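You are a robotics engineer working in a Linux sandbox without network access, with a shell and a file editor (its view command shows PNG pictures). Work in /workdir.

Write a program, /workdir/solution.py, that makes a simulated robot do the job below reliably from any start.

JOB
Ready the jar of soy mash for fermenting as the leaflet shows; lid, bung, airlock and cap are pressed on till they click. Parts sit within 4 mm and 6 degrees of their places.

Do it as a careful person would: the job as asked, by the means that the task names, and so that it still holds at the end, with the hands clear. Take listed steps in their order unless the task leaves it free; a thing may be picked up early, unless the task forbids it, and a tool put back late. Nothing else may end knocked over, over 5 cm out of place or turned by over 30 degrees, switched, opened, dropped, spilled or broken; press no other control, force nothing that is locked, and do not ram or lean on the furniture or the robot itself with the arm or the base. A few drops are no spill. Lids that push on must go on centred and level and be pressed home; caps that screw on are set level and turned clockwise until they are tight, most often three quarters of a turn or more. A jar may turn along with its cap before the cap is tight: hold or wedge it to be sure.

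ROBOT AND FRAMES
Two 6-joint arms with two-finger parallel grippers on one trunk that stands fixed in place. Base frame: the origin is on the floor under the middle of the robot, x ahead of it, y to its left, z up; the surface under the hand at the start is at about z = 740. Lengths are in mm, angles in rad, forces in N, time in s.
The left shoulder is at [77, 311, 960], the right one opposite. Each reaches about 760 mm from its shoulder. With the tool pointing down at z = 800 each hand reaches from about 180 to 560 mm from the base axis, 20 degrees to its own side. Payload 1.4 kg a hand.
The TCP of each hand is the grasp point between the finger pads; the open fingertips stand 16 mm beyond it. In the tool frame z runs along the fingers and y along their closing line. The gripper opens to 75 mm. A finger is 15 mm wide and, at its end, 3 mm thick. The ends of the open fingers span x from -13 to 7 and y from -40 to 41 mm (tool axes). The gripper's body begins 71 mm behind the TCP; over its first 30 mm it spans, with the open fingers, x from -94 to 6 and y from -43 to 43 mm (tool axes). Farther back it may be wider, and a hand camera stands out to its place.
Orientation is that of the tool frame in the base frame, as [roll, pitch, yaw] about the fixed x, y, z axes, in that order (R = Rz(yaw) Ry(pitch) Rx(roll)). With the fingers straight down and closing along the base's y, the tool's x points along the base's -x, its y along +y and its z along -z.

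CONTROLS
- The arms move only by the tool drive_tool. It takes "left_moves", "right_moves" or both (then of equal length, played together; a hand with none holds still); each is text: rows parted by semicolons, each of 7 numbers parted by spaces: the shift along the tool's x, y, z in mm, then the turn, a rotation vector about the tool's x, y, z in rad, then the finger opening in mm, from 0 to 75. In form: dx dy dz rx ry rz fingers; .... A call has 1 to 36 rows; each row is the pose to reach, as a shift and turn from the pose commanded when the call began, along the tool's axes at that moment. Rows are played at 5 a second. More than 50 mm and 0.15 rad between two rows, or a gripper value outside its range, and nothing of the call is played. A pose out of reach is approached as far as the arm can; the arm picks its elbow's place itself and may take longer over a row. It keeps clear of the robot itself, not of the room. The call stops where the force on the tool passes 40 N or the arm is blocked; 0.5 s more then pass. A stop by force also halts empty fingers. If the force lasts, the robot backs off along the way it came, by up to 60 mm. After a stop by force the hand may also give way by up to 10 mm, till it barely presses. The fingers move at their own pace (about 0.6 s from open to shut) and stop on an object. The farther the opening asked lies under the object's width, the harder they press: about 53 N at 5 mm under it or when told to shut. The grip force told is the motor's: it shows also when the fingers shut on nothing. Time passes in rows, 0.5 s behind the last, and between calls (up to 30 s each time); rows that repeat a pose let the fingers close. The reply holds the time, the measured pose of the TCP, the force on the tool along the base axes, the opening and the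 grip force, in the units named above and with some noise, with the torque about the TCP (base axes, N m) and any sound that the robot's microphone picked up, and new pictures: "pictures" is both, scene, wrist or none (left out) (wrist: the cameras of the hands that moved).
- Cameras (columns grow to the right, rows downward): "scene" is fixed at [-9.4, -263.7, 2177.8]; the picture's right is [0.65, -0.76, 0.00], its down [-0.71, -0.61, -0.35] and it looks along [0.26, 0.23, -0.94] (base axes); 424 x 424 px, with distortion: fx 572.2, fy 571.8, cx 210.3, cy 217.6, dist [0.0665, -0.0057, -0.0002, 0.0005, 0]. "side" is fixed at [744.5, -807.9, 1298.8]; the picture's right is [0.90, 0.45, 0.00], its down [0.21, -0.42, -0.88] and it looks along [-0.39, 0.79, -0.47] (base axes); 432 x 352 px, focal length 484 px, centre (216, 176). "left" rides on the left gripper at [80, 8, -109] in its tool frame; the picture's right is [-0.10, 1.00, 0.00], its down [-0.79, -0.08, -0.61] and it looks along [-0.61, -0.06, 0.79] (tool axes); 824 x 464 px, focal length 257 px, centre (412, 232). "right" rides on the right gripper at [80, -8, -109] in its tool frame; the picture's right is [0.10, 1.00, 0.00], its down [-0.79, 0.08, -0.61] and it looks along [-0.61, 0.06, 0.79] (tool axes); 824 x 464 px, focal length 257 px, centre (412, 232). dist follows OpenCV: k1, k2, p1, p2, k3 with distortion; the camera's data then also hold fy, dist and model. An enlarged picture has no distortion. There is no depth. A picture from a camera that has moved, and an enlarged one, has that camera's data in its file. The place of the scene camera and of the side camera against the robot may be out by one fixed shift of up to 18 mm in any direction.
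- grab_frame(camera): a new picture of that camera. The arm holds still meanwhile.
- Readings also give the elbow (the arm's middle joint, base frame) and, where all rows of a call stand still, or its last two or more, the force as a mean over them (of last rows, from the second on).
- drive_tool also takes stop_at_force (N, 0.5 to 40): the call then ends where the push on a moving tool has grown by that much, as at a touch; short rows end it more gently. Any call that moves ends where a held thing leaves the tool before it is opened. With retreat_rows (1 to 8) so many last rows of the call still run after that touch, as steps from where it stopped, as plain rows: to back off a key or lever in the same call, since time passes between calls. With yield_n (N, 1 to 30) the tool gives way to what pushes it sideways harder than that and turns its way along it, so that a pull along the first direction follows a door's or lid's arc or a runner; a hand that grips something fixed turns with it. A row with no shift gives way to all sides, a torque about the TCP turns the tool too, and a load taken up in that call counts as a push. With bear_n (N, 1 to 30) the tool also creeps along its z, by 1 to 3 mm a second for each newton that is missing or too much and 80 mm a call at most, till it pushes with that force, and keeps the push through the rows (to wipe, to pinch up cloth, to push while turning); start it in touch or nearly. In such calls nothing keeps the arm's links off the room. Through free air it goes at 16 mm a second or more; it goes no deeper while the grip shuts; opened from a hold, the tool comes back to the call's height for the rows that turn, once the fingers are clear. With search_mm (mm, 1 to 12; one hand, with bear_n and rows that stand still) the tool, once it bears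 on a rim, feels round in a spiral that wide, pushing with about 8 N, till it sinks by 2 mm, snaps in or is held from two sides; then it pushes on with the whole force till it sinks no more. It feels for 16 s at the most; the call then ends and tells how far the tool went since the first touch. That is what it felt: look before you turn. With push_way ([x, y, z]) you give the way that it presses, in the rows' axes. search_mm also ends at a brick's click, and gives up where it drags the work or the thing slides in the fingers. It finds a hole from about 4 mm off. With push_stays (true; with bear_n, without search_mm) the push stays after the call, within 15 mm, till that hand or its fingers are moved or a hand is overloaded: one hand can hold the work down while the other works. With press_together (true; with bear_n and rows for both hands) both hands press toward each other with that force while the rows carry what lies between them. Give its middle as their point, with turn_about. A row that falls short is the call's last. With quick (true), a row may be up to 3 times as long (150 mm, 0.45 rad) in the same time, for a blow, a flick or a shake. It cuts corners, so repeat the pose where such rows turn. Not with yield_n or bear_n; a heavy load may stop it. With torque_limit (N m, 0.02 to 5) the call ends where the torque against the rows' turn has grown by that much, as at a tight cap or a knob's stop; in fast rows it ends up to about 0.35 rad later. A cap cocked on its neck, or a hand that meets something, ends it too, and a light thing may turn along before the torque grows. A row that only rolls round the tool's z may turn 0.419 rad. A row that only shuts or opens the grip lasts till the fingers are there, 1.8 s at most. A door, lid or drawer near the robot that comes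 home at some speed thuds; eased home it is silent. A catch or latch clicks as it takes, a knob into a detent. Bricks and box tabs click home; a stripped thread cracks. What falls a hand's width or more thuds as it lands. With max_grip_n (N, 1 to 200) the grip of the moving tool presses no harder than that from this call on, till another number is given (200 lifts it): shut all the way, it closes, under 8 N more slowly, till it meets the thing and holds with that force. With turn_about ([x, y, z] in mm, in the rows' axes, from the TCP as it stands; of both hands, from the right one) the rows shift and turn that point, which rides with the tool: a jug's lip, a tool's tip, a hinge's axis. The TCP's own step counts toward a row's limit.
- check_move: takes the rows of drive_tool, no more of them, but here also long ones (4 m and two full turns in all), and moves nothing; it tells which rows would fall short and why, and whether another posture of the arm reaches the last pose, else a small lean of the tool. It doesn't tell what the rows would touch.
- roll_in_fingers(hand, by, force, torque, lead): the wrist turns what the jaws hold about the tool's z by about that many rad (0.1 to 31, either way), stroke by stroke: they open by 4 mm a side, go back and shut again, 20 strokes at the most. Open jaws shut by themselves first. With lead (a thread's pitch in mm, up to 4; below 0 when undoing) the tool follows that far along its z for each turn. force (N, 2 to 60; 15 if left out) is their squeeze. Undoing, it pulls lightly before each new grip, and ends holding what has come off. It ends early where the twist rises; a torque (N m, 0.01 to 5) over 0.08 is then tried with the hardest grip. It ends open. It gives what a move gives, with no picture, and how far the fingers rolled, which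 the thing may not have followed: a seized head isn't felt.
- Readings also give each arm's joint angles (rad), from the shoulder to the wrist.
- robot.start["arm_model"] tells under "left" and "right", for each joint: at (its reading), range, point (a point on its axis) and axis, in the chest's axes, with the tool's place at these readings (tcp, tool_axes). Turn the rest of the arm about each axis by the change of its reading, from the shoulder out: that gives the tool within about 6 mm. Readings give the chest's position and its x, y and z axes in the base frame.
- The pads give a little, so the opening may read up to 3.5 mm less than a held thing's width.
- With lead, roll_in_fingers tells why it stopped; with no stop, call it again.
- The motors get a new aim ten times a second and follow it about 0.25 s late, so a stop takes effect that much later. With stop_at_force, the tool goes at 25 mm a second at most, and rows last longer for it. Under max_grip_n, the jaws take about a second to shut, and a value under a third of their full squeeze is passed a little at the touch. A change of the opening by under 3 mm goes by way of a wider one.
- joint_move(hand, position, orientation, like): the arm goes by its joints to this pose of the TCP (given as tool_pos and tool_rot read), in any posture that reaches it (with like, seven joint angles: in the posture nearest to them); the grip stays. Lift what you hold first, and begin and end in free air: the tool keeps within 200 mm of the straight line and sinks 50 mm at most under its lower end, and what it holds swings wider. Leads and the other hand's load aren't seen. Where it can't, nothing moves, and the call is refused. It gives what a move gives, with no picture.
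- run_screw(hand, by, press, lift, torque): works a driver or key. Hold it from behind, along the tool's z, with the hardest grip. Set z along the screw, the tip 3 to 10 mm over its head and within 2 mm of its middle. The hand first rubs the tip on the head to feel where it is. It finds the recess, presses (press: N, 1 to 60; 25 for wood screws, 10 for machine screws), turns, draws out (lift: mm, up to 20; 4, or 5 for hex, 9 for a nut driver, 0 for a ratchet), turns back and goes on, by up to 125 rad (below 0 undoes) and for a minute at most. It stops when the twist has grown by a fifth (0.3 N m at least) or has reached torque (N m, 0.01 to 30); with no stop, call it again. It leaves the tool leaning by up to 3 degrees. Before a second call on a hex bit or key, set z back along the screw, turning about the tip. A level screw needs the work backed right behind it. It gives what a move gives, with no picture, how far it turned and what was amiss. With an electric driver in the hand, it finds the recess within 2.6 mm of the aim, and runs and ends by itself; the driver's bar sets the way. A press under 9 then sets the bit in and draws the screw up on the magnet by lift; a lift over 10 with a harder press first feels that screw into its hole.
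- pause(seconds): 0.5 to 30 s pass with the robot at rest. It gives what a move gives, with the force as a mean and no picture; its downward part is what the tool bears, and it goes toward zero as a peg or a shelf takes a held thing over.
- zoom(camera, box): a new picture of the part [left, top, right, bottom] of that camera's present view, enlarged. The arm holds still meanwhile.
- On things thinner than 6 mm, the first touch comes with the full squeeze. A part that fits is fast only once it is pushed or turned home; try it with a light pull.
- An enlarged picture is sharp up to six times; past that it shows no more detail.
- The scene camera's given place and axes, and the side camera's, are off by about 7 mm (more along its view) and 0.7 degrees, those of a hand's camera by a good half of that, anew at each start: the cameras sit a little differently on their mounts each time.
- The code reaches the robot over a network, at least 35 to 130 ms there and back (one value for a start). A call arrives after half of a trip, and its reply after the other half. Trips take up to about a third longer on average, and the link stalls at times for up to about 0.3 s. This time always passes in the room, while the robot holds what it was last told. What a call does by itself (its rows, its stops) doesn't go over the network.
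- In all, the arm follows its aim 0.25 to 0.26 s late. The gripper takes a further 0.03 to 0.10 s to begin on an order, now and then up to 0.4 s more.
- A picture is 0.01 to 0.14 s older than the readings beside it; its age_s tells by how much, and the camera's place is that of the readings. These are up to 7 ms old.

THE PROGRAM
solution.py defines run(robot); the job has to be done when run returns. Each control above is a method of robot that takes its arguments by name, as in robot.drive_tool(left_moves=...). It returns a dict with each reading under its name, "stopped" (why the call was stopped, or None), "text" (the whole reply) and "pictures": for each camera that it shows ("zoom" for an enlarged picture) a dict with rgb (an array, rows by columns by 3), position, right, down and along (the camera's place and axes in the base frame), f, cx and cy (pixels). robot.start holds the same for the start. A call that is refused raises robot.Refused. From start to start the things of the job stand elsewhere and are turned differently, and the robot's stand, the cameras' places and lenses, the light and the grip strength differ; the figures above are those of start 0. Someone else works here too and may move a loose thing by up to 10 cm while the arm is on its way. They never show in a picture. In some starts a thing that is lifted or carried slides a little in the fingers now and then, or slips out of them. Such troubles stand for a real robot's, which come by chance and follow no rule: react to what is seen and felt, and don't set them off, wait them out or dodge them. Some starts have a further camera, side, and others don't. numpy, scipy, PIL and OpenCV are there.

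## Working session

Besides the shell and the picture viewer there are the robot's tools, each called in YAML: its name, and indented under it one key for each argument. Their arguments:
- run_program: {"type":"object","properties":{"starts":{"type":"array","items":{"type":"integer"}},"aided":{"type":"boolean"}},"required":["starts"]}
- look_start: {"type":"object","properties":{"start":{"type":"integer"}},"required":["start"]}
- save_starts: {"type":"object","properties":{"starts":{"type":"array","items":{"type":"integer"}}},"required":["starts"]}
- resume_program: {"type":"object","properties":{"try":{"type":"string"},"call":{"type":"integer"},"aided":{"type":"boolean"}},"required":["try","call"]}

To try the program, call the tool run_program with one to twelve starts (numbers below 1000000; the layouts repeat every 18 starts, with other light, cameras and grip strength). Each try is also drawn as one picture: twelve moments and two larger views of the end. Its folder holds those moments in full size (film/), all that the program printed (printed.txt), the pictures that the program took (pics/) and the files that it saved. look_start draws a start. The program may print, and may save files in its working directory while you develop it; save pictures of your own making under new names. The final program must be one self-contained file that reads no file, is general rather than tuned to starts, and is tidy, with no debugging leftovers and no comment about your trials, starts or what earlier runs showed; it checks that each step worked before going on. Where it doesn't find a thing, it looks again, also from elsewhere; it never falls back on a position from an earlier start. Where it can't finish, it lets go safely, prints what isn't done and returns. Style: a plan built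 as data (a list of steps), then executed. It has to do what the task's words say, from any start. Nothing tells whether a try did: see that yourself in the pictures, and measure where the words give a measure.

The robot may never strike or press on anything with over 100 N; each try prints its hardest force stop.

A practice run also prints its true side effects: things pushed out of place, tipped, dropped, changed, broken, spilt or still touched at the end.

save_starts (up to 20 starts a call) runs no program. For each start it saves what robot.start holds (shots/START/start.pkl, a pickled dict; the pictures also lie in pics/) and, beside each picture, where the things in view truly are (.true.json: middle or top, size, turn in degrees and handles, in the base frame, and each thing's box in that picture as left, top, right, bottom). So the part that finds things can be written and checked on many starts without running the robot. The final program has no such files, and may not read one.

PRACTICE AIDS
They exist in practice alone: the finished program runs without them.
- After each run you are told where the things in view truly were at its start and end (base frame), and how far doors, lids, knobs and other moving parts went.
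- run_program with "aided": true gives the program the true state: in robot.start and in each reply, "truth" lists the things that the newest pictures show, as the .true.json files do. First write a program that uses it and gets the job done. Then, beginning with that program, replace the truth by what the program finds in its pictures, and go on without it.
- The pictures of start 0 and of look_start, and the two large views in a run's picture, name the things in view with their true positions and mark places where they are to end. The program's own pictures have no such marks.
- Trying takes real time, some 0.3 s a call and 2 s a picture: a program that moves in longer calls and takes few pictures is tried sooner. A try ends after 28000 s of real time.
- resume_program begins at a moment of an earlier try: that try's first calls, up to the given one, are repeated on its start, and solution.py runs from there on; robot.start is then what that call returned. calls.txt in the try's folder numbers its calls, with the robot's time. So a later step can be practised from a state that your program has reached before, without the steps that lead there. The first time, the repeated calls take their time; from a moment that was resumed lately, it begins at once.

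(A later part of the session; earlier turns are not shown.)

```bash
cd /workdir; cut -c1-200 runs/074_start212/trace.txt | tail -n +12 | head -120
```

```text
[347 547] look L070 l airlock q0.78 d[-0.   0.3 -0.5]; bung q0.64 d[-0.2  0.1 -0.3]; gh post q0.93; ow post q0.82
[349 550] fingers 75 -> 74.8 ff0.0 tool [524.3  66.2 971.8] F [ 0.  -0.3  0.6]
[349 550] === STEP 6 airlock real 20 cpu 2
[349 550] plan airlock left final c0.5 h50 ph36 [527.  75. 928.] az-28 p36 -> [527.  74. 935.] az-24 p36
[353 569] look L071 l airlock q0.90 d[-0.2 -0.8 -0.3]; lid q0.81; gh post q0.95; bung q0.73; ow post q0.87
[353 569]        airlock vsTruth [-3.5  2.8 -2.5] tilt 0.1/0.0
[356 574] settle n=1 [-0.1 -0.5 -0.7  0.1  0.2 -0.1]
[357 576] CALL drive_tool None ['heard: pop']
[357 576] fingers 0 -> 32.7 ff59.7 tool [526.5  74.  928.7] F [ 0.7  0.3 -0.4]
[358 578] comes_loose True [-1.1  1.  12.5]
[364 598] look L072 l airlock q0.90 d[-0.7  0.3 -0.7]; bung q0.40 d[-0.7  2.1 -0.6]
[364 598]        bung vsTruth [-4.6  3.8 -0.3] tilt 51.8/49.0
[364 598]        airlock vsTruth [-4.9  1.  -0.5] tilt 49.5/49.0
[365 598] look L073 r airlock q0.82 d[ 1.9  0.3 -0.4]; bung q0.77 d[ 2.  -0.8 -0.5]
[367 604] settle n=1 [-0.5  0.4  1.5  0.   0.1  0.2]
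[368 605] fingers 0 -> 28.6 ff60.2 tool [311.6 -14.1 951.5] F [-0.3  0.5  0. ]
[379 616] CALL drive_tool None ['heard: pop']
[379 616] pull_apart True [313.4  40.1 984.7] [312.6 -15.5 950. ]
[379 616] REWIND 4
[379 616] === STEP 4 lid real 62 cpu 7
[384 637] fingers 53 -> 52.7 ff0.1 tool [373.2 359.1 798. ] F [0.3 0.5 0.3]
[386 640] fingers 75 -> 74.4 ff0.1 tool [373.5 359.1 838.3] F [ 0.4 -0.1  0. ]
[389 651] fingers 49 -> 48.5 ff0.0 tool [ 321.1 -249.4  761.4] F [0.6 0.5 1. ]
[391 654] fingers 75 -> 74.6 ff0.0 tool [ 321.2 -249.3  801.8] F [ 1.3 -0.2 -0.4]
[391 654] plan lid left final c0.7 h25 ph36 [526.  74. 880.] az-29 p36 -> [527.  74. 882.] az-24 p36
[393 661] look L074 l lid q0.85 d[-0.1 -0.1 -0.1]; gh post q0.91; ow post q0.86
[393 661]        lid vsTruth [-4.1  2.7 -3.5] tilt 0.2/0.0
[395 666] settle n=0 [-0.5 -0.5 -0.3 -0.1 -0.2 -0.1]
[396 667] fingers 0 -> 48.9 ff59.5 tool [526.7  74.3 880.4] F [ 1.4 -1.3 -0.5]
[397 669] CALL drive_tool None ['heard: pop']
[397 669] comes_loose True [ 1.4 -0.6 15.8]
[401 680] look L075 l jar q0.66 d[-1.8  1.5  0.2]; lid q0.88 d[0.8 0.3 0.9]; ng ring q0.78; gh post q0.92; ow post q0.85
[401 680]        jar vsTruth [-4.2  2.4 -3.5] tilt 0.0/0.0
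[401 680]        lid vsTruth [-3.5  2.1 -2.6] tilt 0.3/1.0
[402 680] look L076 r jar q0.63 d[ 0.8 -0.4 -0.4]; lid q0.85 d[ 0.1 -0.3 -0.3]; ng ring q0.78; g plate q0.87; sleeve q0.88;  weight q0.91
[402 680]    held-vs-entry [ 2.4 -0.6 24.1 -0.3 -0.4]
[406 687] settle n=2 [-0.2  0.2 -0.7  0.5  0.   0.1]
[407 687] look L077 l jar q0.69 d[-2.2  1.1 -0.2]; lid q0.90 d[-0.8  0.2 -0.8]; gh post q0.94; ow post q0.86
[407 687]        jar vsTruth [-5.6  3.2 -4.2] tilt 0.1/0.0
[407 687]        lid vsTruth [-4.2  2.4 -4. ] tilt 0.2/0.0
[408 687] look L078 r jar q0.64 d[ 2.  -0.5 -0.5]; lid q0.87 d[ 0.7 -0.2  0.7]; ng ring q0.68; sleeve q0.88
[408 687]    held-vs-entry [-0.  -0.9  5.3 -0.4 -0. ]
[413 694] settle n=5 [-0.4  0.3 -1.4  0.4  0.1 -0. ]
[414 694] look L079 l jar q0.67 d[-1.6  0.6 -0. ]; lid q0.89 d[-0.7  0.2 -0.7]; gh post q0.93; ow post q0.86
[414 694]        jar vsTruth [-5.2  3.3 -4.7] tilt 0.2/0.0
[414 694]        lid vsTruth [-3.8  3.  -4. ] tilt 0.2/0.0
[415 694] look L080 r jar q0.63 d[ 1.6 -0.3 -0.2]; lid q0.86 d[ 0.5 -0.1  0.6]; ng ring q0.69; sleeve q0.88
[415 694]    held-vs-entry [ 0.2 -0.5  5.5 -0.4 -0.1]
[416 697] dip 8.0 moved [ 0.2  0.2 -5.5] F [ 0.7 -0.8 -0.3]
[417 699] dip 8.0 moved [-0.   0.2 -7. ] F [-0.7  1.   0.9]
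[417 699] lower True vs seat [-0.1  0.2  2.9  0.   0.8] F [-0.7  1.   0.9]
[418 700] fingers 69 -> 68.6 ff0.1 tool [526.   74.2 882. ] F [-0.9  1.  -0.1]
[420 703] fingers 75 -> 74.7 ff0.1 tool [524.2  75.7 909.1] F [ 0.6  0.3 -0.4]
[421 703] look L081 l jar q0.70 d[-0.3  0.   0.1]; lid q0.83 d[-0.5  0.  -0.1]; gh post q0.94; ow post q0.88
[421 703]        lid vsTruth [-3.9  3.4 -3.1] tilt 0.4/0.0
[421 703]        jar vsTruth [-3.9  3.1 -4.8] tilt 0.1/0.0
[422 703] look L082 r jar q0.62 d[ 0.4 -0.1 -0. ]; lid q0.91 d[ 0.2 -0.1  0. ]; sleeve q0.89
[422 703] CHECK lid (5.5,) True [-0.2  0.1  1.7 -0.4  0.1]
[423 705] fingers 30 -> 30.4 ff0.1 tool [524.2  75.7 909. ] F [ 1.6 -0.8  0.1]
[426 709] settle n=2 [-0.5  0.1  0.7 -0.2  0.1 -0.2]
[428 712] settle n=1 [ 0.6 -0.2  0.5 -0.  -0.1 -0. ]
[429 713] dip 5.2 moved [-0.6 -0.1 -3. ] F [-1.2  1.4  2.2]
[430 717] press 11 moved [ 0.3 -0.1  0.5] F [-0.1  0.9  0.2] clicked False
[431 722] CALL drive_tool None ['heard: snap']
[431 722] press 16 moved [0.3 0.2 0.2] F [-5.7  2.7 -2.1] clicked True
[432 726] press 20 moved [-0.6 -0.3 -0.7] F [ 3.4 -1.7  0.3] clicked True
[433 730] press 24 moved [ 0.1  1.  -0.2] F [ 1.2  0.1 -0.3] clicked True
[435 733] fingers 75 -> 74.5 ff0.0 tool [524.2  75.5 912.1] F [ 1.6 -1.2 -0.5]
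[435 733] === STEP 5 bung real 145 cpu 17
[435 733] plan bung right final c3.9 h22 ph58 [ 333. -229.  762.] az-127 p33 -> [525.  66. 897.] az48 p58
[437 738] look L083 r bung q0.72 d[-0.2  2.6 -0.6]
[437 738]        bung vsTruth [0.8 1.5 0.3] tilt 88.0/90.0
[447 753] CALL drive_tool stopped in row 3 (right hand): the force on the tool passed its limit at 40 N (the readings are from after the stop); the commanded pose is now the measured one ['stops so fa
[447 753] SETBACK the right arm did not get there (stopped in row 3 (right hand): the force on the tool passed its limit at 40 N (the readings are from after the stop); the commanded pose is now the m
[450 757] fingers 75 -> 74.8 ff0.0 tool [ 330.9 -227.5  795.9] F [ 0.2 -1.  -0.5]
[471 778] jar_in_place True
[471 778] survey S084 missing []
[471 778] === STEP 5 bung real 178 cpu 26
[471 778] plan bung right final c6.5 h22 ph66 [ 328. -228.  764.] az-95 p26 -> [524.  66. 896.] az48 p66
[474 794] look L085 r bung q0.68 d[0.7 0.4 1.7]
[474 794]        bung vsTruth [-1.   0.5  2.4] tilt 90.1/90.0
[476 800] settle n=0 [-0.7 -0.1  0.1  0.   0.1 -0. ]
[477 801] fingers 0 -> 27.9 ff60.1 tool [ 328.8 -227.1  764.8] F [ 0.  -0.2 -0.8]
[478 803] comes_loose True [ 0.2 -0.2 15.2]
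[483 822] look L086 r lid q0.85 d[-0.5  1.2  0.3]; bung q0.75 d[1.9 1.  1. ]
[483 822]        lid vsTruth [-4.1  4.5 -3.5] tilt 0.2/0.0
[483 822]        bung vsTruth [-4.1  4.1 -3.6] tilt 0.2/0.0
[484 822] look L087 l lid q0.90 d[ 0.1 -1.4  0.7]; bung q0.65 d[ 0.3 -1.1  0.4]; mometer q0.80; gh post q0.89; cap q0.69; float q0.89
[484 822]    held-vs-entry [ 0.2 -0.1 23.5 -0.3  0. ]
[487 827] settle n=1 [-0.1 -0.4  0.1 -0.3  0.  -0.3]
[488 827] look L088 r lid q0.80 d[ 0.7 -0.3  0.2]; bung q0.74 d[-0.5  0.6 -0.1]
[488 827]        lid vsTruth [-3.3  2.8 -2.6] tilt 0.3/0.0
[488 827]        bung vsTruth [-3.4  2.  -2.9] tilt 0.6/0.0
[489 827] look L089 l lid q0.83 d[-0.3 -0.1 -0.2]; bung q0.63 d[-0.1  0.  -0.2]; cap q0.74; float q0.91
[489 827]    held-vs-entry [-1.   1.5  3.6  0.2 -0.1]
[497 838] settle n=8 [-0.  -0.1  1.   0.2  0.2  0.7]
[498 838] look L090 r lid q0.82 d[-0.2  0.6  0.2]; bung q0.76 d[ 0.2 -0.1  0.1]
[498 838]        lid vsTruth [-3.8  3.3 -2.5] tilt 0.3/0.0
[498 838]        bung vsTruth [-4.3  2.6 -2.6] tilt 0.3/0.0
[499 838] look L091 l lid q0.84 d[ 0.2 -0.  -0. ]; bung q0.60 d[ 0.1 -0.1 -0. ]; cap q0.76; float q0.91
[499 838]    held-vs-entry [ 0.5 -0.7  2.9 -0.  -0.3]
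[500 840] settle n=1 [ 0.   0.1  1.2 -0.1  0.2 -0.3]
[501 840] look L092 r lid q0.83 d[0.3 0.1 0. ]; bung q0.75 d[-0.1  0.2  0.3]
[501 840]        lid vsTruth [-3.4  3.3 -2.5] tilt 0.2/0.0
[501 840]        bung vsTruth [-3.8  2.3 -2.5] tilt 0.5/0.0
[502 840] look L093 l lid q0.82 d[-0.1 -0.2 -0. ]; bung q0.62 d[ 0.  -0.1 -0.1]; cap q0.74; float q0.91
[502 840]    held-vs-entry [-0.3  0.2  3.   0.1 -0.2]
[503 843] dip 8.0 moved [-0.2  0.5 -6.7] F [ 1.2 -0.8  1.4]
[504 845] dip 2.2 moved [-0.7  0.3 -1.6] F [-2.6 -2.4  0.2]
[504 845] lower True vs seat [-1.4  0.7  4.6 -0.3  0.3] F [-2.6 -2.4  0.2]
[505 846] fingers 48 -> 47.8 ff0.0 tool [522.4  66.2 897.2] F [ 0.7  0.4 -0.4]
[507 849] fingers 75 -> 75.2 ff0.0 tool [522.8  64.7 918.1] F [-0.1 -0.1  0.1]
[508 849] look L094 r lid q0.77 d[-0.  0.  0.]; bung q0.69 d[-0.1  0.2 -0.3]
[508 849]        bung vsTruth [-3.4  3.6 -2. ] tilt 1.3/0.0
[508 849]        lid vsTruth [-3.5  3.2 -2.5] tilt 0.3/0.0
[509 849] look L095 l lid q0.74 d[ 0.  -0.2 -0.1]; bung q0.67 d[-0.  -0.3 -0.3]; cap q0.86; float q0.91
[509 849] CHECK bung (5.5,) True [-0.2  0.1  1.3 -1.3  0.5]
[511 856] look L096 r lid q0.78 d[-0.1  0.2  0.1]; bung q0.92 d[-0.2  0.  -0.1]
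[511 856]        bung vsTruth [-3.7  3.3 -2.3] tilt 1.0/0.0
[511 856]        lid vsTruth [-3.5  3.2 -2.5] tilt 0.3/0.0
```

```bash
cd /workdir; grep -E "STEP|plan |heard|pull_apart|SETBACK|REWIND|ff[0-9]\.|press 3.5|tilt (5|4)[0-9]" runs/074_start212/trace.txt | grep -v "ff0\." | cut -c1-150 | sed 's/tool \[.*//; s/CALL drive_tool None//' | awk 'NR>22' | grep -v "lid" | head -120; grep -E "^4(3[89]|4[0-9]) " runs/074_start212/kicks.txt
```

```text
[569 980]  ['heard: snap, pop', 'stops so far: 1, the hardest at 40 N']
[569 980] press 3.5 moved [ 0.3  0.2 -1.1] F [-0.7 -0.3 -0.2] clicked True
[573 985] fingers 0 -> 33.6 ff5.9 
[578 995] fingers 0 -> 33.4 ff7.2 
[582 1005] plan airlock left final c1.1 h50 ph36 [528.  77. 927.] az-60 p36 -> [528.  77. 935.] az-60 p36
[600 1056]        bung vsTruth [-4.2  1.1  0.9] tilt 51.4/49.0
[600 1056]        airlock vsTruth [-4.1  1.3  0.5] tilt 49.3/49.0
[616 1076]  ['heard: pop', 'stops so far: 1, the hardest at 40 N']
[616 1076] pull_apart True [311.5  36.9 981.6] [314.4 -21.6 946. ]
[616 1076] REWIND 4
[829 1491] SETBACK the jar is not to be seen
[908 1652]  ['heard: pop', 'stops so far: 1, the hardest at 40 N']
[987 1778]  ['heard: snap', 'stops so far: 1, the hardest at 40 N']
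[989 1784] SETBACK the left arm did not get there (out of reach)
[991 1787] === STEP 5 bung real 880 cpu 168
[991 1787] plan bung right final c3.9 h22 ph58 [ 335. -330.  762.] az124 p33 -> [503.  75. 900.] az48 p58
[1039 1886]  ['heard: snap', 'stops so far: 1, the hardest at 40 N']
[1044 1902] === STEP 6 airlock real 985 cpu 186
[1044 1902] plan airlock left final c0.8 h50 ph30 [326. 316. 799.] az37 p30 -> [505.  83. 937.] az-24 p30
[1095 2008] fingers 0 -> 33.8 ff5.8 
[1096 2012]  ['heard: snap', 'stops so far: 1, the hardest at 40 N']
[1096 2012] press 3.5 moved [-0.1 -0.1 -1. ] F [ 1.1 -0.5 -0.4] clicked True
[1104 2022] fingers 0 -> 33.3 ff6.4 
[1109 2032] fingers 0 -> 33.7 ff7.1 
[1113 2041] plan airlock left final c1.0 h50 ph36 [507.  85. 928.] az-60 p36 -> [507.  85. 936.] az-60 p36
[1120 2063]  ['heard: pop', 'stops so far: 1, the hardest at 40 N']
[1125 2085]        bung vsTruth [-4.5  0.9  1.2] tilt 51.4/49.0
[1125 2085]        airlock vsTruth [-4.6  0.8  0.8] tilt 49.2/49.0
[1140 2104]  ['heard: pop', 'stops so far: 1, the hardest at 40 N']
[1140 2104] pull_apart True [310.4  36.3 981.8] [312.5 -20.8 943.6]
[1140 2104] REWIND 4
[1158 2156]  ['heard: pop', 'stops so far: 1, the hardest at 40 N']
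[1194 2221]  ['heard: snap', 'stops so far: 1, the hardest at 40 N']
[1198 2232] === STEP 5 bung real 1233 cpu 231
[1198 2232] plan bung right final c3.6 h22 ph56 [ 333. -332.  764.] az121 p34 -> [502.  77. 899.] az48 p56
[1256 2346]  ['heard: snap', 'stops so far: 1, the hardest at 40 N']
[1261 2362] === STEP 6 airlock real 1329 cpu 256
[1261 2362] plan airlock left final c0.8 h50 ph30 [325. 317. 800.] az46 p30 -> [502.  84. 936.] az-24 p30
[1320 2485] fingers 0 -> 33.7 ff5.7 
[1321 2489]  ['heard: snap', 'stops so far: 1, the hardest at 40 N']
[1321 2489] press 3.5 moved [-0.   0.4 -1.2] F [-0.8  0.6  0.7] clicked True
[1325 2495] fingers 0 -> 33.6 ff7.2 
[1330 2505] fingers 0 -> 33.9 ff6.0 
[1334 2514] plan airlock left final c1.0 h50 ph36 [504.  86. 927.] az-60 p36 -> [504.  86. 935.] az-60 p36
[1340 2534]  ['heard: pop', 'stops so far: 1, the hardest at 40 N']
[1347 2559]        bung vsTruth [-3.8  0.6  1.4] tilt 50.9/49.0
[1347 2559]        airlock vsTruth [-3.9  0.4  1.1] tilt 49.1/49.0
[1363 2581]  ['heard: pop', 'stops so far: 1, the hardest at 40 N']
[1363 2581] pull_apart True [315.5  38.9 984.6] [313.4 -15.3 951.3]
[1363 2581] REWIND 4
[1382 2640]  ['heard: pop', 'stops so far: 1, the hardest at 40 N']
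[1415 2703]  ['heard: snap', 'stops so far: 1, the hardest at 40 N']
[1420 2718] === STEP 5 bung real 1608 cpu 315
[1420 2718] plan bung right final c3.5 h22 ph56 [ 333. -331.  765.] az121 p34 -> [501.  75. 899.] az48 p56
[1465 2821]  ['heard: snap', 'stops so far: 1, the hardest at 40 N']
[1470 2837] === STEP 6 airlock real 1701 cpu 339
[1470 2837] plan airlock left final c0.8 h50 ph30 [324. 317. 799.] az39 p30 -> [499.  86. 938.] az-24 p30
[1519 2956] fingers 0 -> 33.9 ff6.1 
[1520 2960]  ['heard: snap', 'stops so far: 1, the hardest at 40 N']
[1520 2960] press 3.5 moved [-0.1 -0.2 -1.1] F [ 1.7  0.2 -0.4] clicked True
[1524 2966] fingers 0 -> 33.8 ff6.6 
[1529 2976] fingers 0 -> 33.8 ff6.3 
[1533 2985] plan airlock left final c1.0 h50 ph36 [500.  88. 929.] az-60 p36 -> [500.  88. 937.] az-60 p36
[1540 3008]  ['heard: pop, pop', 'stops so far: 1, the hardest at 40 N']
[1546 3031]        airlock vsTruth [-4.5  1.3  1.1] tilt 50.3/49.0
[1547 3031] REWIND 4
[1591 3136]  ['heard: snap', 'stops so far: 1, the hardest at 40 N']
440 r - 0.0 94.4 0.0 -69.5 -14.0 0.0 | -3.1 15.8 -23.8 30.0 -6.5 -2.2 | 6.3 25.7 14.0 13.1 1.2 8.4
441 r - 0.0 96.1 0.0 -74.2 -13.1 0.0 | 0.7 8.2 -10.2 15.3 -3.3 -0.2 | 6.3 30.7 14.0 18.1 6.2 8.4
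442 r - 7.1 41.7 63.2 -138.8 3.1 0.6 | 1.5 -22.7 30.7 -42.2 3.1 0.1 | 6.3 35.7 14.0 23.1 7.9 8.4
443 r - 0.0 95.2 0.0 -69.1 -9.3 0.0 | -0.9 1.8 2.2 2.3 -3.1 -1.0 | 6.3 40.7 14.0 27.0 11.2 8.4
444 r - 0.0 91.2 0.0 -74.1 -7.9 0.0 | 0.0 7.3 -11.0 12.0 -0.4 0.5 | 6.3 42.0 14.0 27.0 16.2 8.4
445 r - 0.0 92.7 0.0 -74.2 -7.3 0.0 | 0.3 1.7 -2.2 6.3 -2.4 0.9 | 6.3 42.0 14.0 27.0 21.0 8.4
446 r - 0.0 92.9 0.0 -78.2 -4.3 0.0 | -0.1 2.7 -5.0 6.9 -2.1 -0.7 | 6.3 42.0 14.0 27.0 21.0 8.4
```

```bash
cd /workdir; ls; wc -l src/*.py
```

```text
__pycache__
ba.py
build.py
dev.py
dev_solution.py
dimfit.py
dims.py
ed.py
ev.sh
fake.py
fits004.pkl
hooks.py
kin.py
ld.py
load.py
lv.py
main.py
mont.py
old
pics
plot.py
probe.py
runs
sb.py
seg.sh
sh.py
shapes.py
shots
solution.py
src
start0
sum.sh
t1.py
t10.py
t11.py
t12.py
t13.py
t14.py
t15.py
t16.py
t17.py
t18.py
t19.py
t2.py
t20.py
t21.py
t22.py
t23.py
t24.py
t25.py
t26.py
t27.py
t28.py
t29.py
t3.py
t30.py
t31.py
t32.py
t33.py
t34.py
t35.py
t36.py
t37.py
t38.py
t39.py
t4.py
t40.py
t41.py
t42.py
t43.py
t44.py
t45.py
t46.py
t47.py
t5.py
t6.py
t7.py
t8.py
t9.py
tr.sh
truths.py
vis.py
xp.py
   200 src/10_geometry.py
   367 src/20_vision.py
   118 src/25_shapes.py
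    66 src/30_cameras.py
    73 src/35_world.py
   206 src/40_survey.py
   235 src/50_arm.py
   328 src/60_bench.py
   144 src/70_planning.py
   345 src/80_work.py
    57 src/90_run.py
  2139 total
```

```bash
cd /workdir; cat src/50_arm.py
```

```text
# ---------------------------------------------------------------------------------- arms

GRIP_POINT = np.array([1.0, 0.0, 10.0])
FINGERTIP = np.array([6.0, 0.0, 16.0])
PALM = Shape(tube(0, 65, 0, 200))
PALM_SEAT = Pose([-44, 0, -271])
CAMERA_HOUSING = Shape(tube(0, 22, 0, 28))
CAMERA_HOUSING_SEAT = Pose([85, 0, -131])
TRUNK = [(Box(326, 960, 236), Pose([0, 0, TABLE]))] + [
    (Shape(tube(0, 64, 0, 270)), Pose([x, y, TABLE])) for x, y in ((60, 300), (0, 0), (60, -300))]
ARM_THICKNESS = 112


def hand_cloud(opening):
    """Points all over a hand, in the tool's frame."""
    sections = [Fingers(opening).section(side, back) for side in (1, -1) for back in (0, 4, 8, 13, 19, 26, 35, 46, 60, 78)]
    fingers = [np.linspace(corners[:2], corners[2:], int(np.ptp(corners[:, 0]) / 9) + 2).reshape(-1, 3) for corners in sections]
    heels = [(x, side * (opening / 2 + y), z) for x, z in ((-66, -42), (-80, -46), (-96, -49), (-96, -60))
             for side in (1, -1) for y in (0, 12)]
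    palm = itertools.product(np.linspace(-94, 8, 6), np.linspace(-58, 58, 7), (-71, -103, -135))
    camera = itertools.product((25, 48, 71, 99), (-20, 0, 20), (-103, -131))
    wrist = itertools.product((-80, -8), (-40, 0, 40), (-170, -220, -270))
    return np.vstack([*fingers, *heels, *palm, *camera, *wrist])


HAND_SWEEP = np.vstack([hand_cloud(opening) for opening in (0, 38, 75)])
HAND = Cloud(HAND_SWEEP)


def hand_screens(tool):
    return [(PALM, tool * PALM_SEAT), (CAMERA_HOUSING, tool * CAMERA_HOUSING_SEAT)]


class Ear:
    """Counts the catches that were heard to take and not to pop loose since, and notes what was heard lately."""

    def __init__(self):
        self.latches, self.clicked, self.popped = 0, False, False

    def hear(self, text):
        clicks, pops = text.count("snap") + text.count("click"), text.count("pop")
        self.latches += clicks - pops
        self.clicked |= clicks > 0
        self.popped |= pops > 0


class Arm:
    """Moves one arm to true tool poses, making up for its calibration and its joints' friction."""

    STIFFNESS = np.array([80, 80, 80, 10, 10, 10]) * 1000.0
    FRICTION = np.array([4.5, 14, 10, 9, 7, 6]) * 1e-3
    LEVERS = np.array([500, 450, 400, 300, 250, 200])
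    SHOULDER = np.eye(6)[1]

    def __init__(self, robot, side, ear):
        self.robot, self.side, self.ear, self.partner = robot, side, ear, None
        self.rig = ArmRig(robot.start, side)
        self.chain = self.rig.chain
        self.ways = np.ones(6)
        self.kicks = np.tile(1.4 * self.FRICTION, (2, 1))
        self.opening = 75.0
        self.load = self.load_seat = self.hold = None
        self.misses = 0  # how often the cameras have failed to make out the load
        self.outward = 1 if side == "left" else -1
        self.parking = Pose([280, 450 * self.outward, 990], tool_rotation(0, 0))
        self.offside = Pose([170, 560 * self.outward, 990], tool_rotation(35 * self.outward * DEGREE, 0))
        self.meeting = Pose([310, 35 * self.outward, 980], tool_rotation(-90 * self.outward * DEGREE, 85 * DEGREE))
        self.lookouts = [Pose([x, y * self.outward, 940], tool_rotation(azimuth * self.outward * DEGREE, pitch * DEGREE))
                         for x, y, azimuth, pitch in ((420, 330, 0, 12), (340, 260, 15, 30), (420, 170, -35, 28))]
        self.read(robot.start)
        self.command, self.adrift = self.reading, True

    def anchor(self):
        """Commands the very pose that was last read, so that the rows to come have a known origin."""
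        angles = Rotation.from_matrix(self.reading.rotation).as_euler("xyz")
        with contextlib.suppress(self.robot.Refused):
            reply = self.robot.joint_move(hand=self.side, position=self.reading.position.tolist(),
                                          orientation=angles.tolist(), like=np.insert(self.joints, 2, 0).tolist())
            self.command, self.adrift = self.reading, False
            self.read(reply)

    def read(self, reply):
        rotation = Rotation.from_euler("xyz", reply[self.side + "_tool_rot"]).as_matrix()
        self.reading = Pose(reply[self.side + "_tool_pos"], rotation)
        coarse = np.array(reply[self.side + "_joint angles"])[Chain.JOINTS]
        self.joints = self.chain.inverse(self.reading, coarse)
        self.width = reply[self.side + "_gripper_width"]
        self.force = np.array(reply[self.side + "_wrist_force"])
        self.ear.hear(reply["text"])

    @property
    def true_joints(self):
        return self.rig.true_joints(self.joints, self.ways)

    @property
    def posture(self):
        return self.joints.copy(), self.ways.copy()

    @property
    def tool(self):
        return self.chain.forward(self.true_joints)[0]

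    @property
    def cloud(self):
        """Points on the hand and its load, in the tool's frame."""
        if self.load is None:
            return hand_cloud(self.opening)
        return np.vstack([hand_cloud(self.width), self.load_seat.outward(self.load.shape.skin)])

    def elbow_room(self, joints, links):
        """The room that the arm would have at some joint angles, beside the links of the other."""
        return length(self.chain.links(joints)[:, None] - links).min() - ARM_THICKNESS

    def bearing(self, joints, point, force):
        """By how much the soft joints must be aimed past their places for a point of the tool to exert a force."""
        return force @ self.chain.forward(joints, point)[1][:3] / self.STIFFNESS

    def send(self, aims, **options):
        """Plays the motors' aims, one a row, with the load's weight made up for and long steps divided."""
        if self.load:
            aims = [aim + self.bearing(aim, self.load_seat.at(self.load.shape.middle), self.load.weight * UP) for aim in aims]
        poses, commands = [], [self.chain.forward(aim.clip(self.chain.low + 0.01, self.chain.high - 0.01))[0] for aim in aims]
        for before, after in zip([self.command] + commands, commands):
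            step = before.step_to(after)
            count = int(max(length(step[:3]) / 48, length(step[3:]) / 0.14)) + 1
            poses += [before.toward(after, i / count) for i in range(1, count)] + [after]
        for first in range(0, len(poses), 36):
            batch = poses[first:first + 36]
            steps = [self.command.inverse() * pose for pose in batch]
            rows = [np.r_[step.position, turn_vector(step.rotation), self.opening] for step in steps]
            text = "; ".join(" ".join(f"{number:.5f}" for number in row) for row in rows)
            try:
                reply = self.robot.drive_tool(**{self.side + "_moves": text}, **options)
            except self.robot.Refused as refusal:
                raise Setback(f"the {self.side} arm refused a move: {refusal}") from refusal
            self.read(reply)
            if reply["stopped"] or "out of reach" in reply["text"]:
                for arm in self, self.partner:  # a stop leaves both commanded to where they are
                    arm.command, arm.adrift = arm.reading, True
                raise Setback(f"the {self.side} arm did not get there ({reply['stopped'] or 'out of reach'})")
            self.command = batch[-1]

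    def follow(self, path):
        """Leads the joints through true angles, each aimed past its goal by its friction while it moves."""
        last, aims, lead = self.true_joints, [], np.zeros(6)
        for joints in path:
            moving = abs(joints - last) > 3e-3
            self.ways = np.where(moving, np.sign(joints - last), self.ways)
            last, lead = np.where(moving, joints, last), np.where(moving, self.ways * self.FRICTION, lead)
            aims.append(self.rig.read_joints(joints, self.ways) + lead)
        self.send(aims + [aims[-1], aims[-1] - lead])

    def reach(self, goal):
        """The true joint angles for a tool pose, or None if it lies beyond comfortable reach."""
        joints = self.chain.solve(goal)
        return joints if joints is not None and self.chain.spare(joints - self.rig.values[:6]).min() > 0.08 else None

    def nearest(self, goal, joints):
        """The true joint angles, within the limits, that come nearest to a tool pose."""
        zeros = self.rig.values[:6]
        return self.chain.inverse(goal, joints, self.chain.low + zeros + 0.04, self.chain.high + zeros - 0.04)

    def travel(self, stations):
        """Goes through some sets of joint angles, easing in and out of each."""
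        if self.adrift:
            self.anchor()
        path = []
        for start, end in zip([self.true_joints] + stations, stations):
            shares = np.linspace(0, 1, int(length((end - start) * self.LEVERS) / 25) + 3)[1:]
            path += [start + (end - start) * share ** 2 * (3 - 2 * share) for share in shares]
        self.follow(path)

    def glide(self, goal, pace=8.0):
        """Goes to a pose along a straight line."""
        tool, joints, path = self.tool, self.true_joints, []
        distance = length(tool.step_to(goal) * [1, 1, 1, 200, 200, 200])
        for share in np.linspace(0, 1, int(distance / pace) + 2)[1:]:
            joints = self.nearest(tool.toward(goal, share), joints)
            path.append(joints)
        self.follow(path)

    def settle(self, goal, point, tolerance=0.4):
        """Brings a point of the tool onto its goal, sideways exactly. Shoulder and wrist alone make the last steps."""
        aim, fine = self.joints.copy(), [1, 3, 4]
        for _ in range(12):
            tool, jacobian = self.chain.forward(self.true_joints, point)
            miss, step = (tool * Pose(point)).step_to(goal * Pose(point)), np.zeros(6)
            if length(miss[:2]) > 5 or length(miss[3:5]) > 1.8 * DEGREE:
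                step = np.linalg.solve(jacobian, miss + [0, 0, 2, 0, 0, 0])
                aim = self.joints + step
            elif length(miss[:2]) > tolerance or not -3 < miss[2] < 2:
                step[fine] = np.linalg.lstsq(jacobian[:3, fine], miss[:3], rcond=0.05)[0]
                step *= abs(step) * length(jacobian[:3].T) > [0, 2, 0, 0.6 * tolerance, 0.6 * tolerance, 0]
                aim[fine] = (self.joints + step)[fine]
            if not step.any():
                return
            self.kick(aim, step)

    def kick(self, aim, step):
        """Moves sticking joints by a small step to their aim, with a short pulse whose size is learnt."""
        before, which = self.joints, ((step > 0).astype(int), np.arange(6))
        self.send([aim + np.sign(step) * self.kicks[which], aim, aim])
        gone = self.joints - before
        self.ways = np.where(abs(gone) > 4e-3, np.sign(gone), self.ways)
        short = np.clip((step - gone) * np.sign(step), -0.005, 0.005)
        self.kicks[which] = np.clip(self.kicks[which] + short, 0, 3 * self.FRICTION)

    def dip(self, depth):
        """Lowers the fingertips by the shoulder alone, while the other joints stick."""
        rate = -self.chain.forward(self.true_joints, FINGERTIP)[1][2] @ self.SHOULDER
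        step = self.SHOULDER * (depth / rate + self.FRICTION)
        self.ways[self.SHOULDER > 0] = 1
        self.send([self.joints + step * share for share in np.linspace(0, 1, int(depth / 2) + 4)[1:]])

    def press(self, force):
        """Bears straight down with the fingertips, led by the shoulder, with a force that swells and fades."""
        push, slip = self.bearing(self.true_joints, FINGERTIP, -force * UP), self.SHOULDER * self.FRICTION
        swell = [self.joints + push * share + slip for share in np.linspace(0, 1.25, 11).clip(max=1)]
        fade = [self.joints + push * share - slip for share in np.linspace(0.8, -0.2, 6).clip(0)]
        self.send(swell + fade + [self.joints])

    def comes_loose(self):
        """Lifts the load a little, which is a light pull if it is fast, and tells whether it came along."""
        start = self.tool
        self.glide(start.moved(16 * UP), 4)
        return self.tool.position[2] > start.position[2] + 6

    def set_fingers(self, opening, rows=2, **options):
        self.opening = float(np.clip(opening, 0, 75))
        self.send([self.joints] * rows, **options)

    def grips(self, site):
        """Shuts the fingers with full force and tells whether they have something as wide as a site between them."""
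        self.set_fingers(0, max_grip_n=200)
        return max(site.width - 5, 0.8) < self.width < site.width + 2
```

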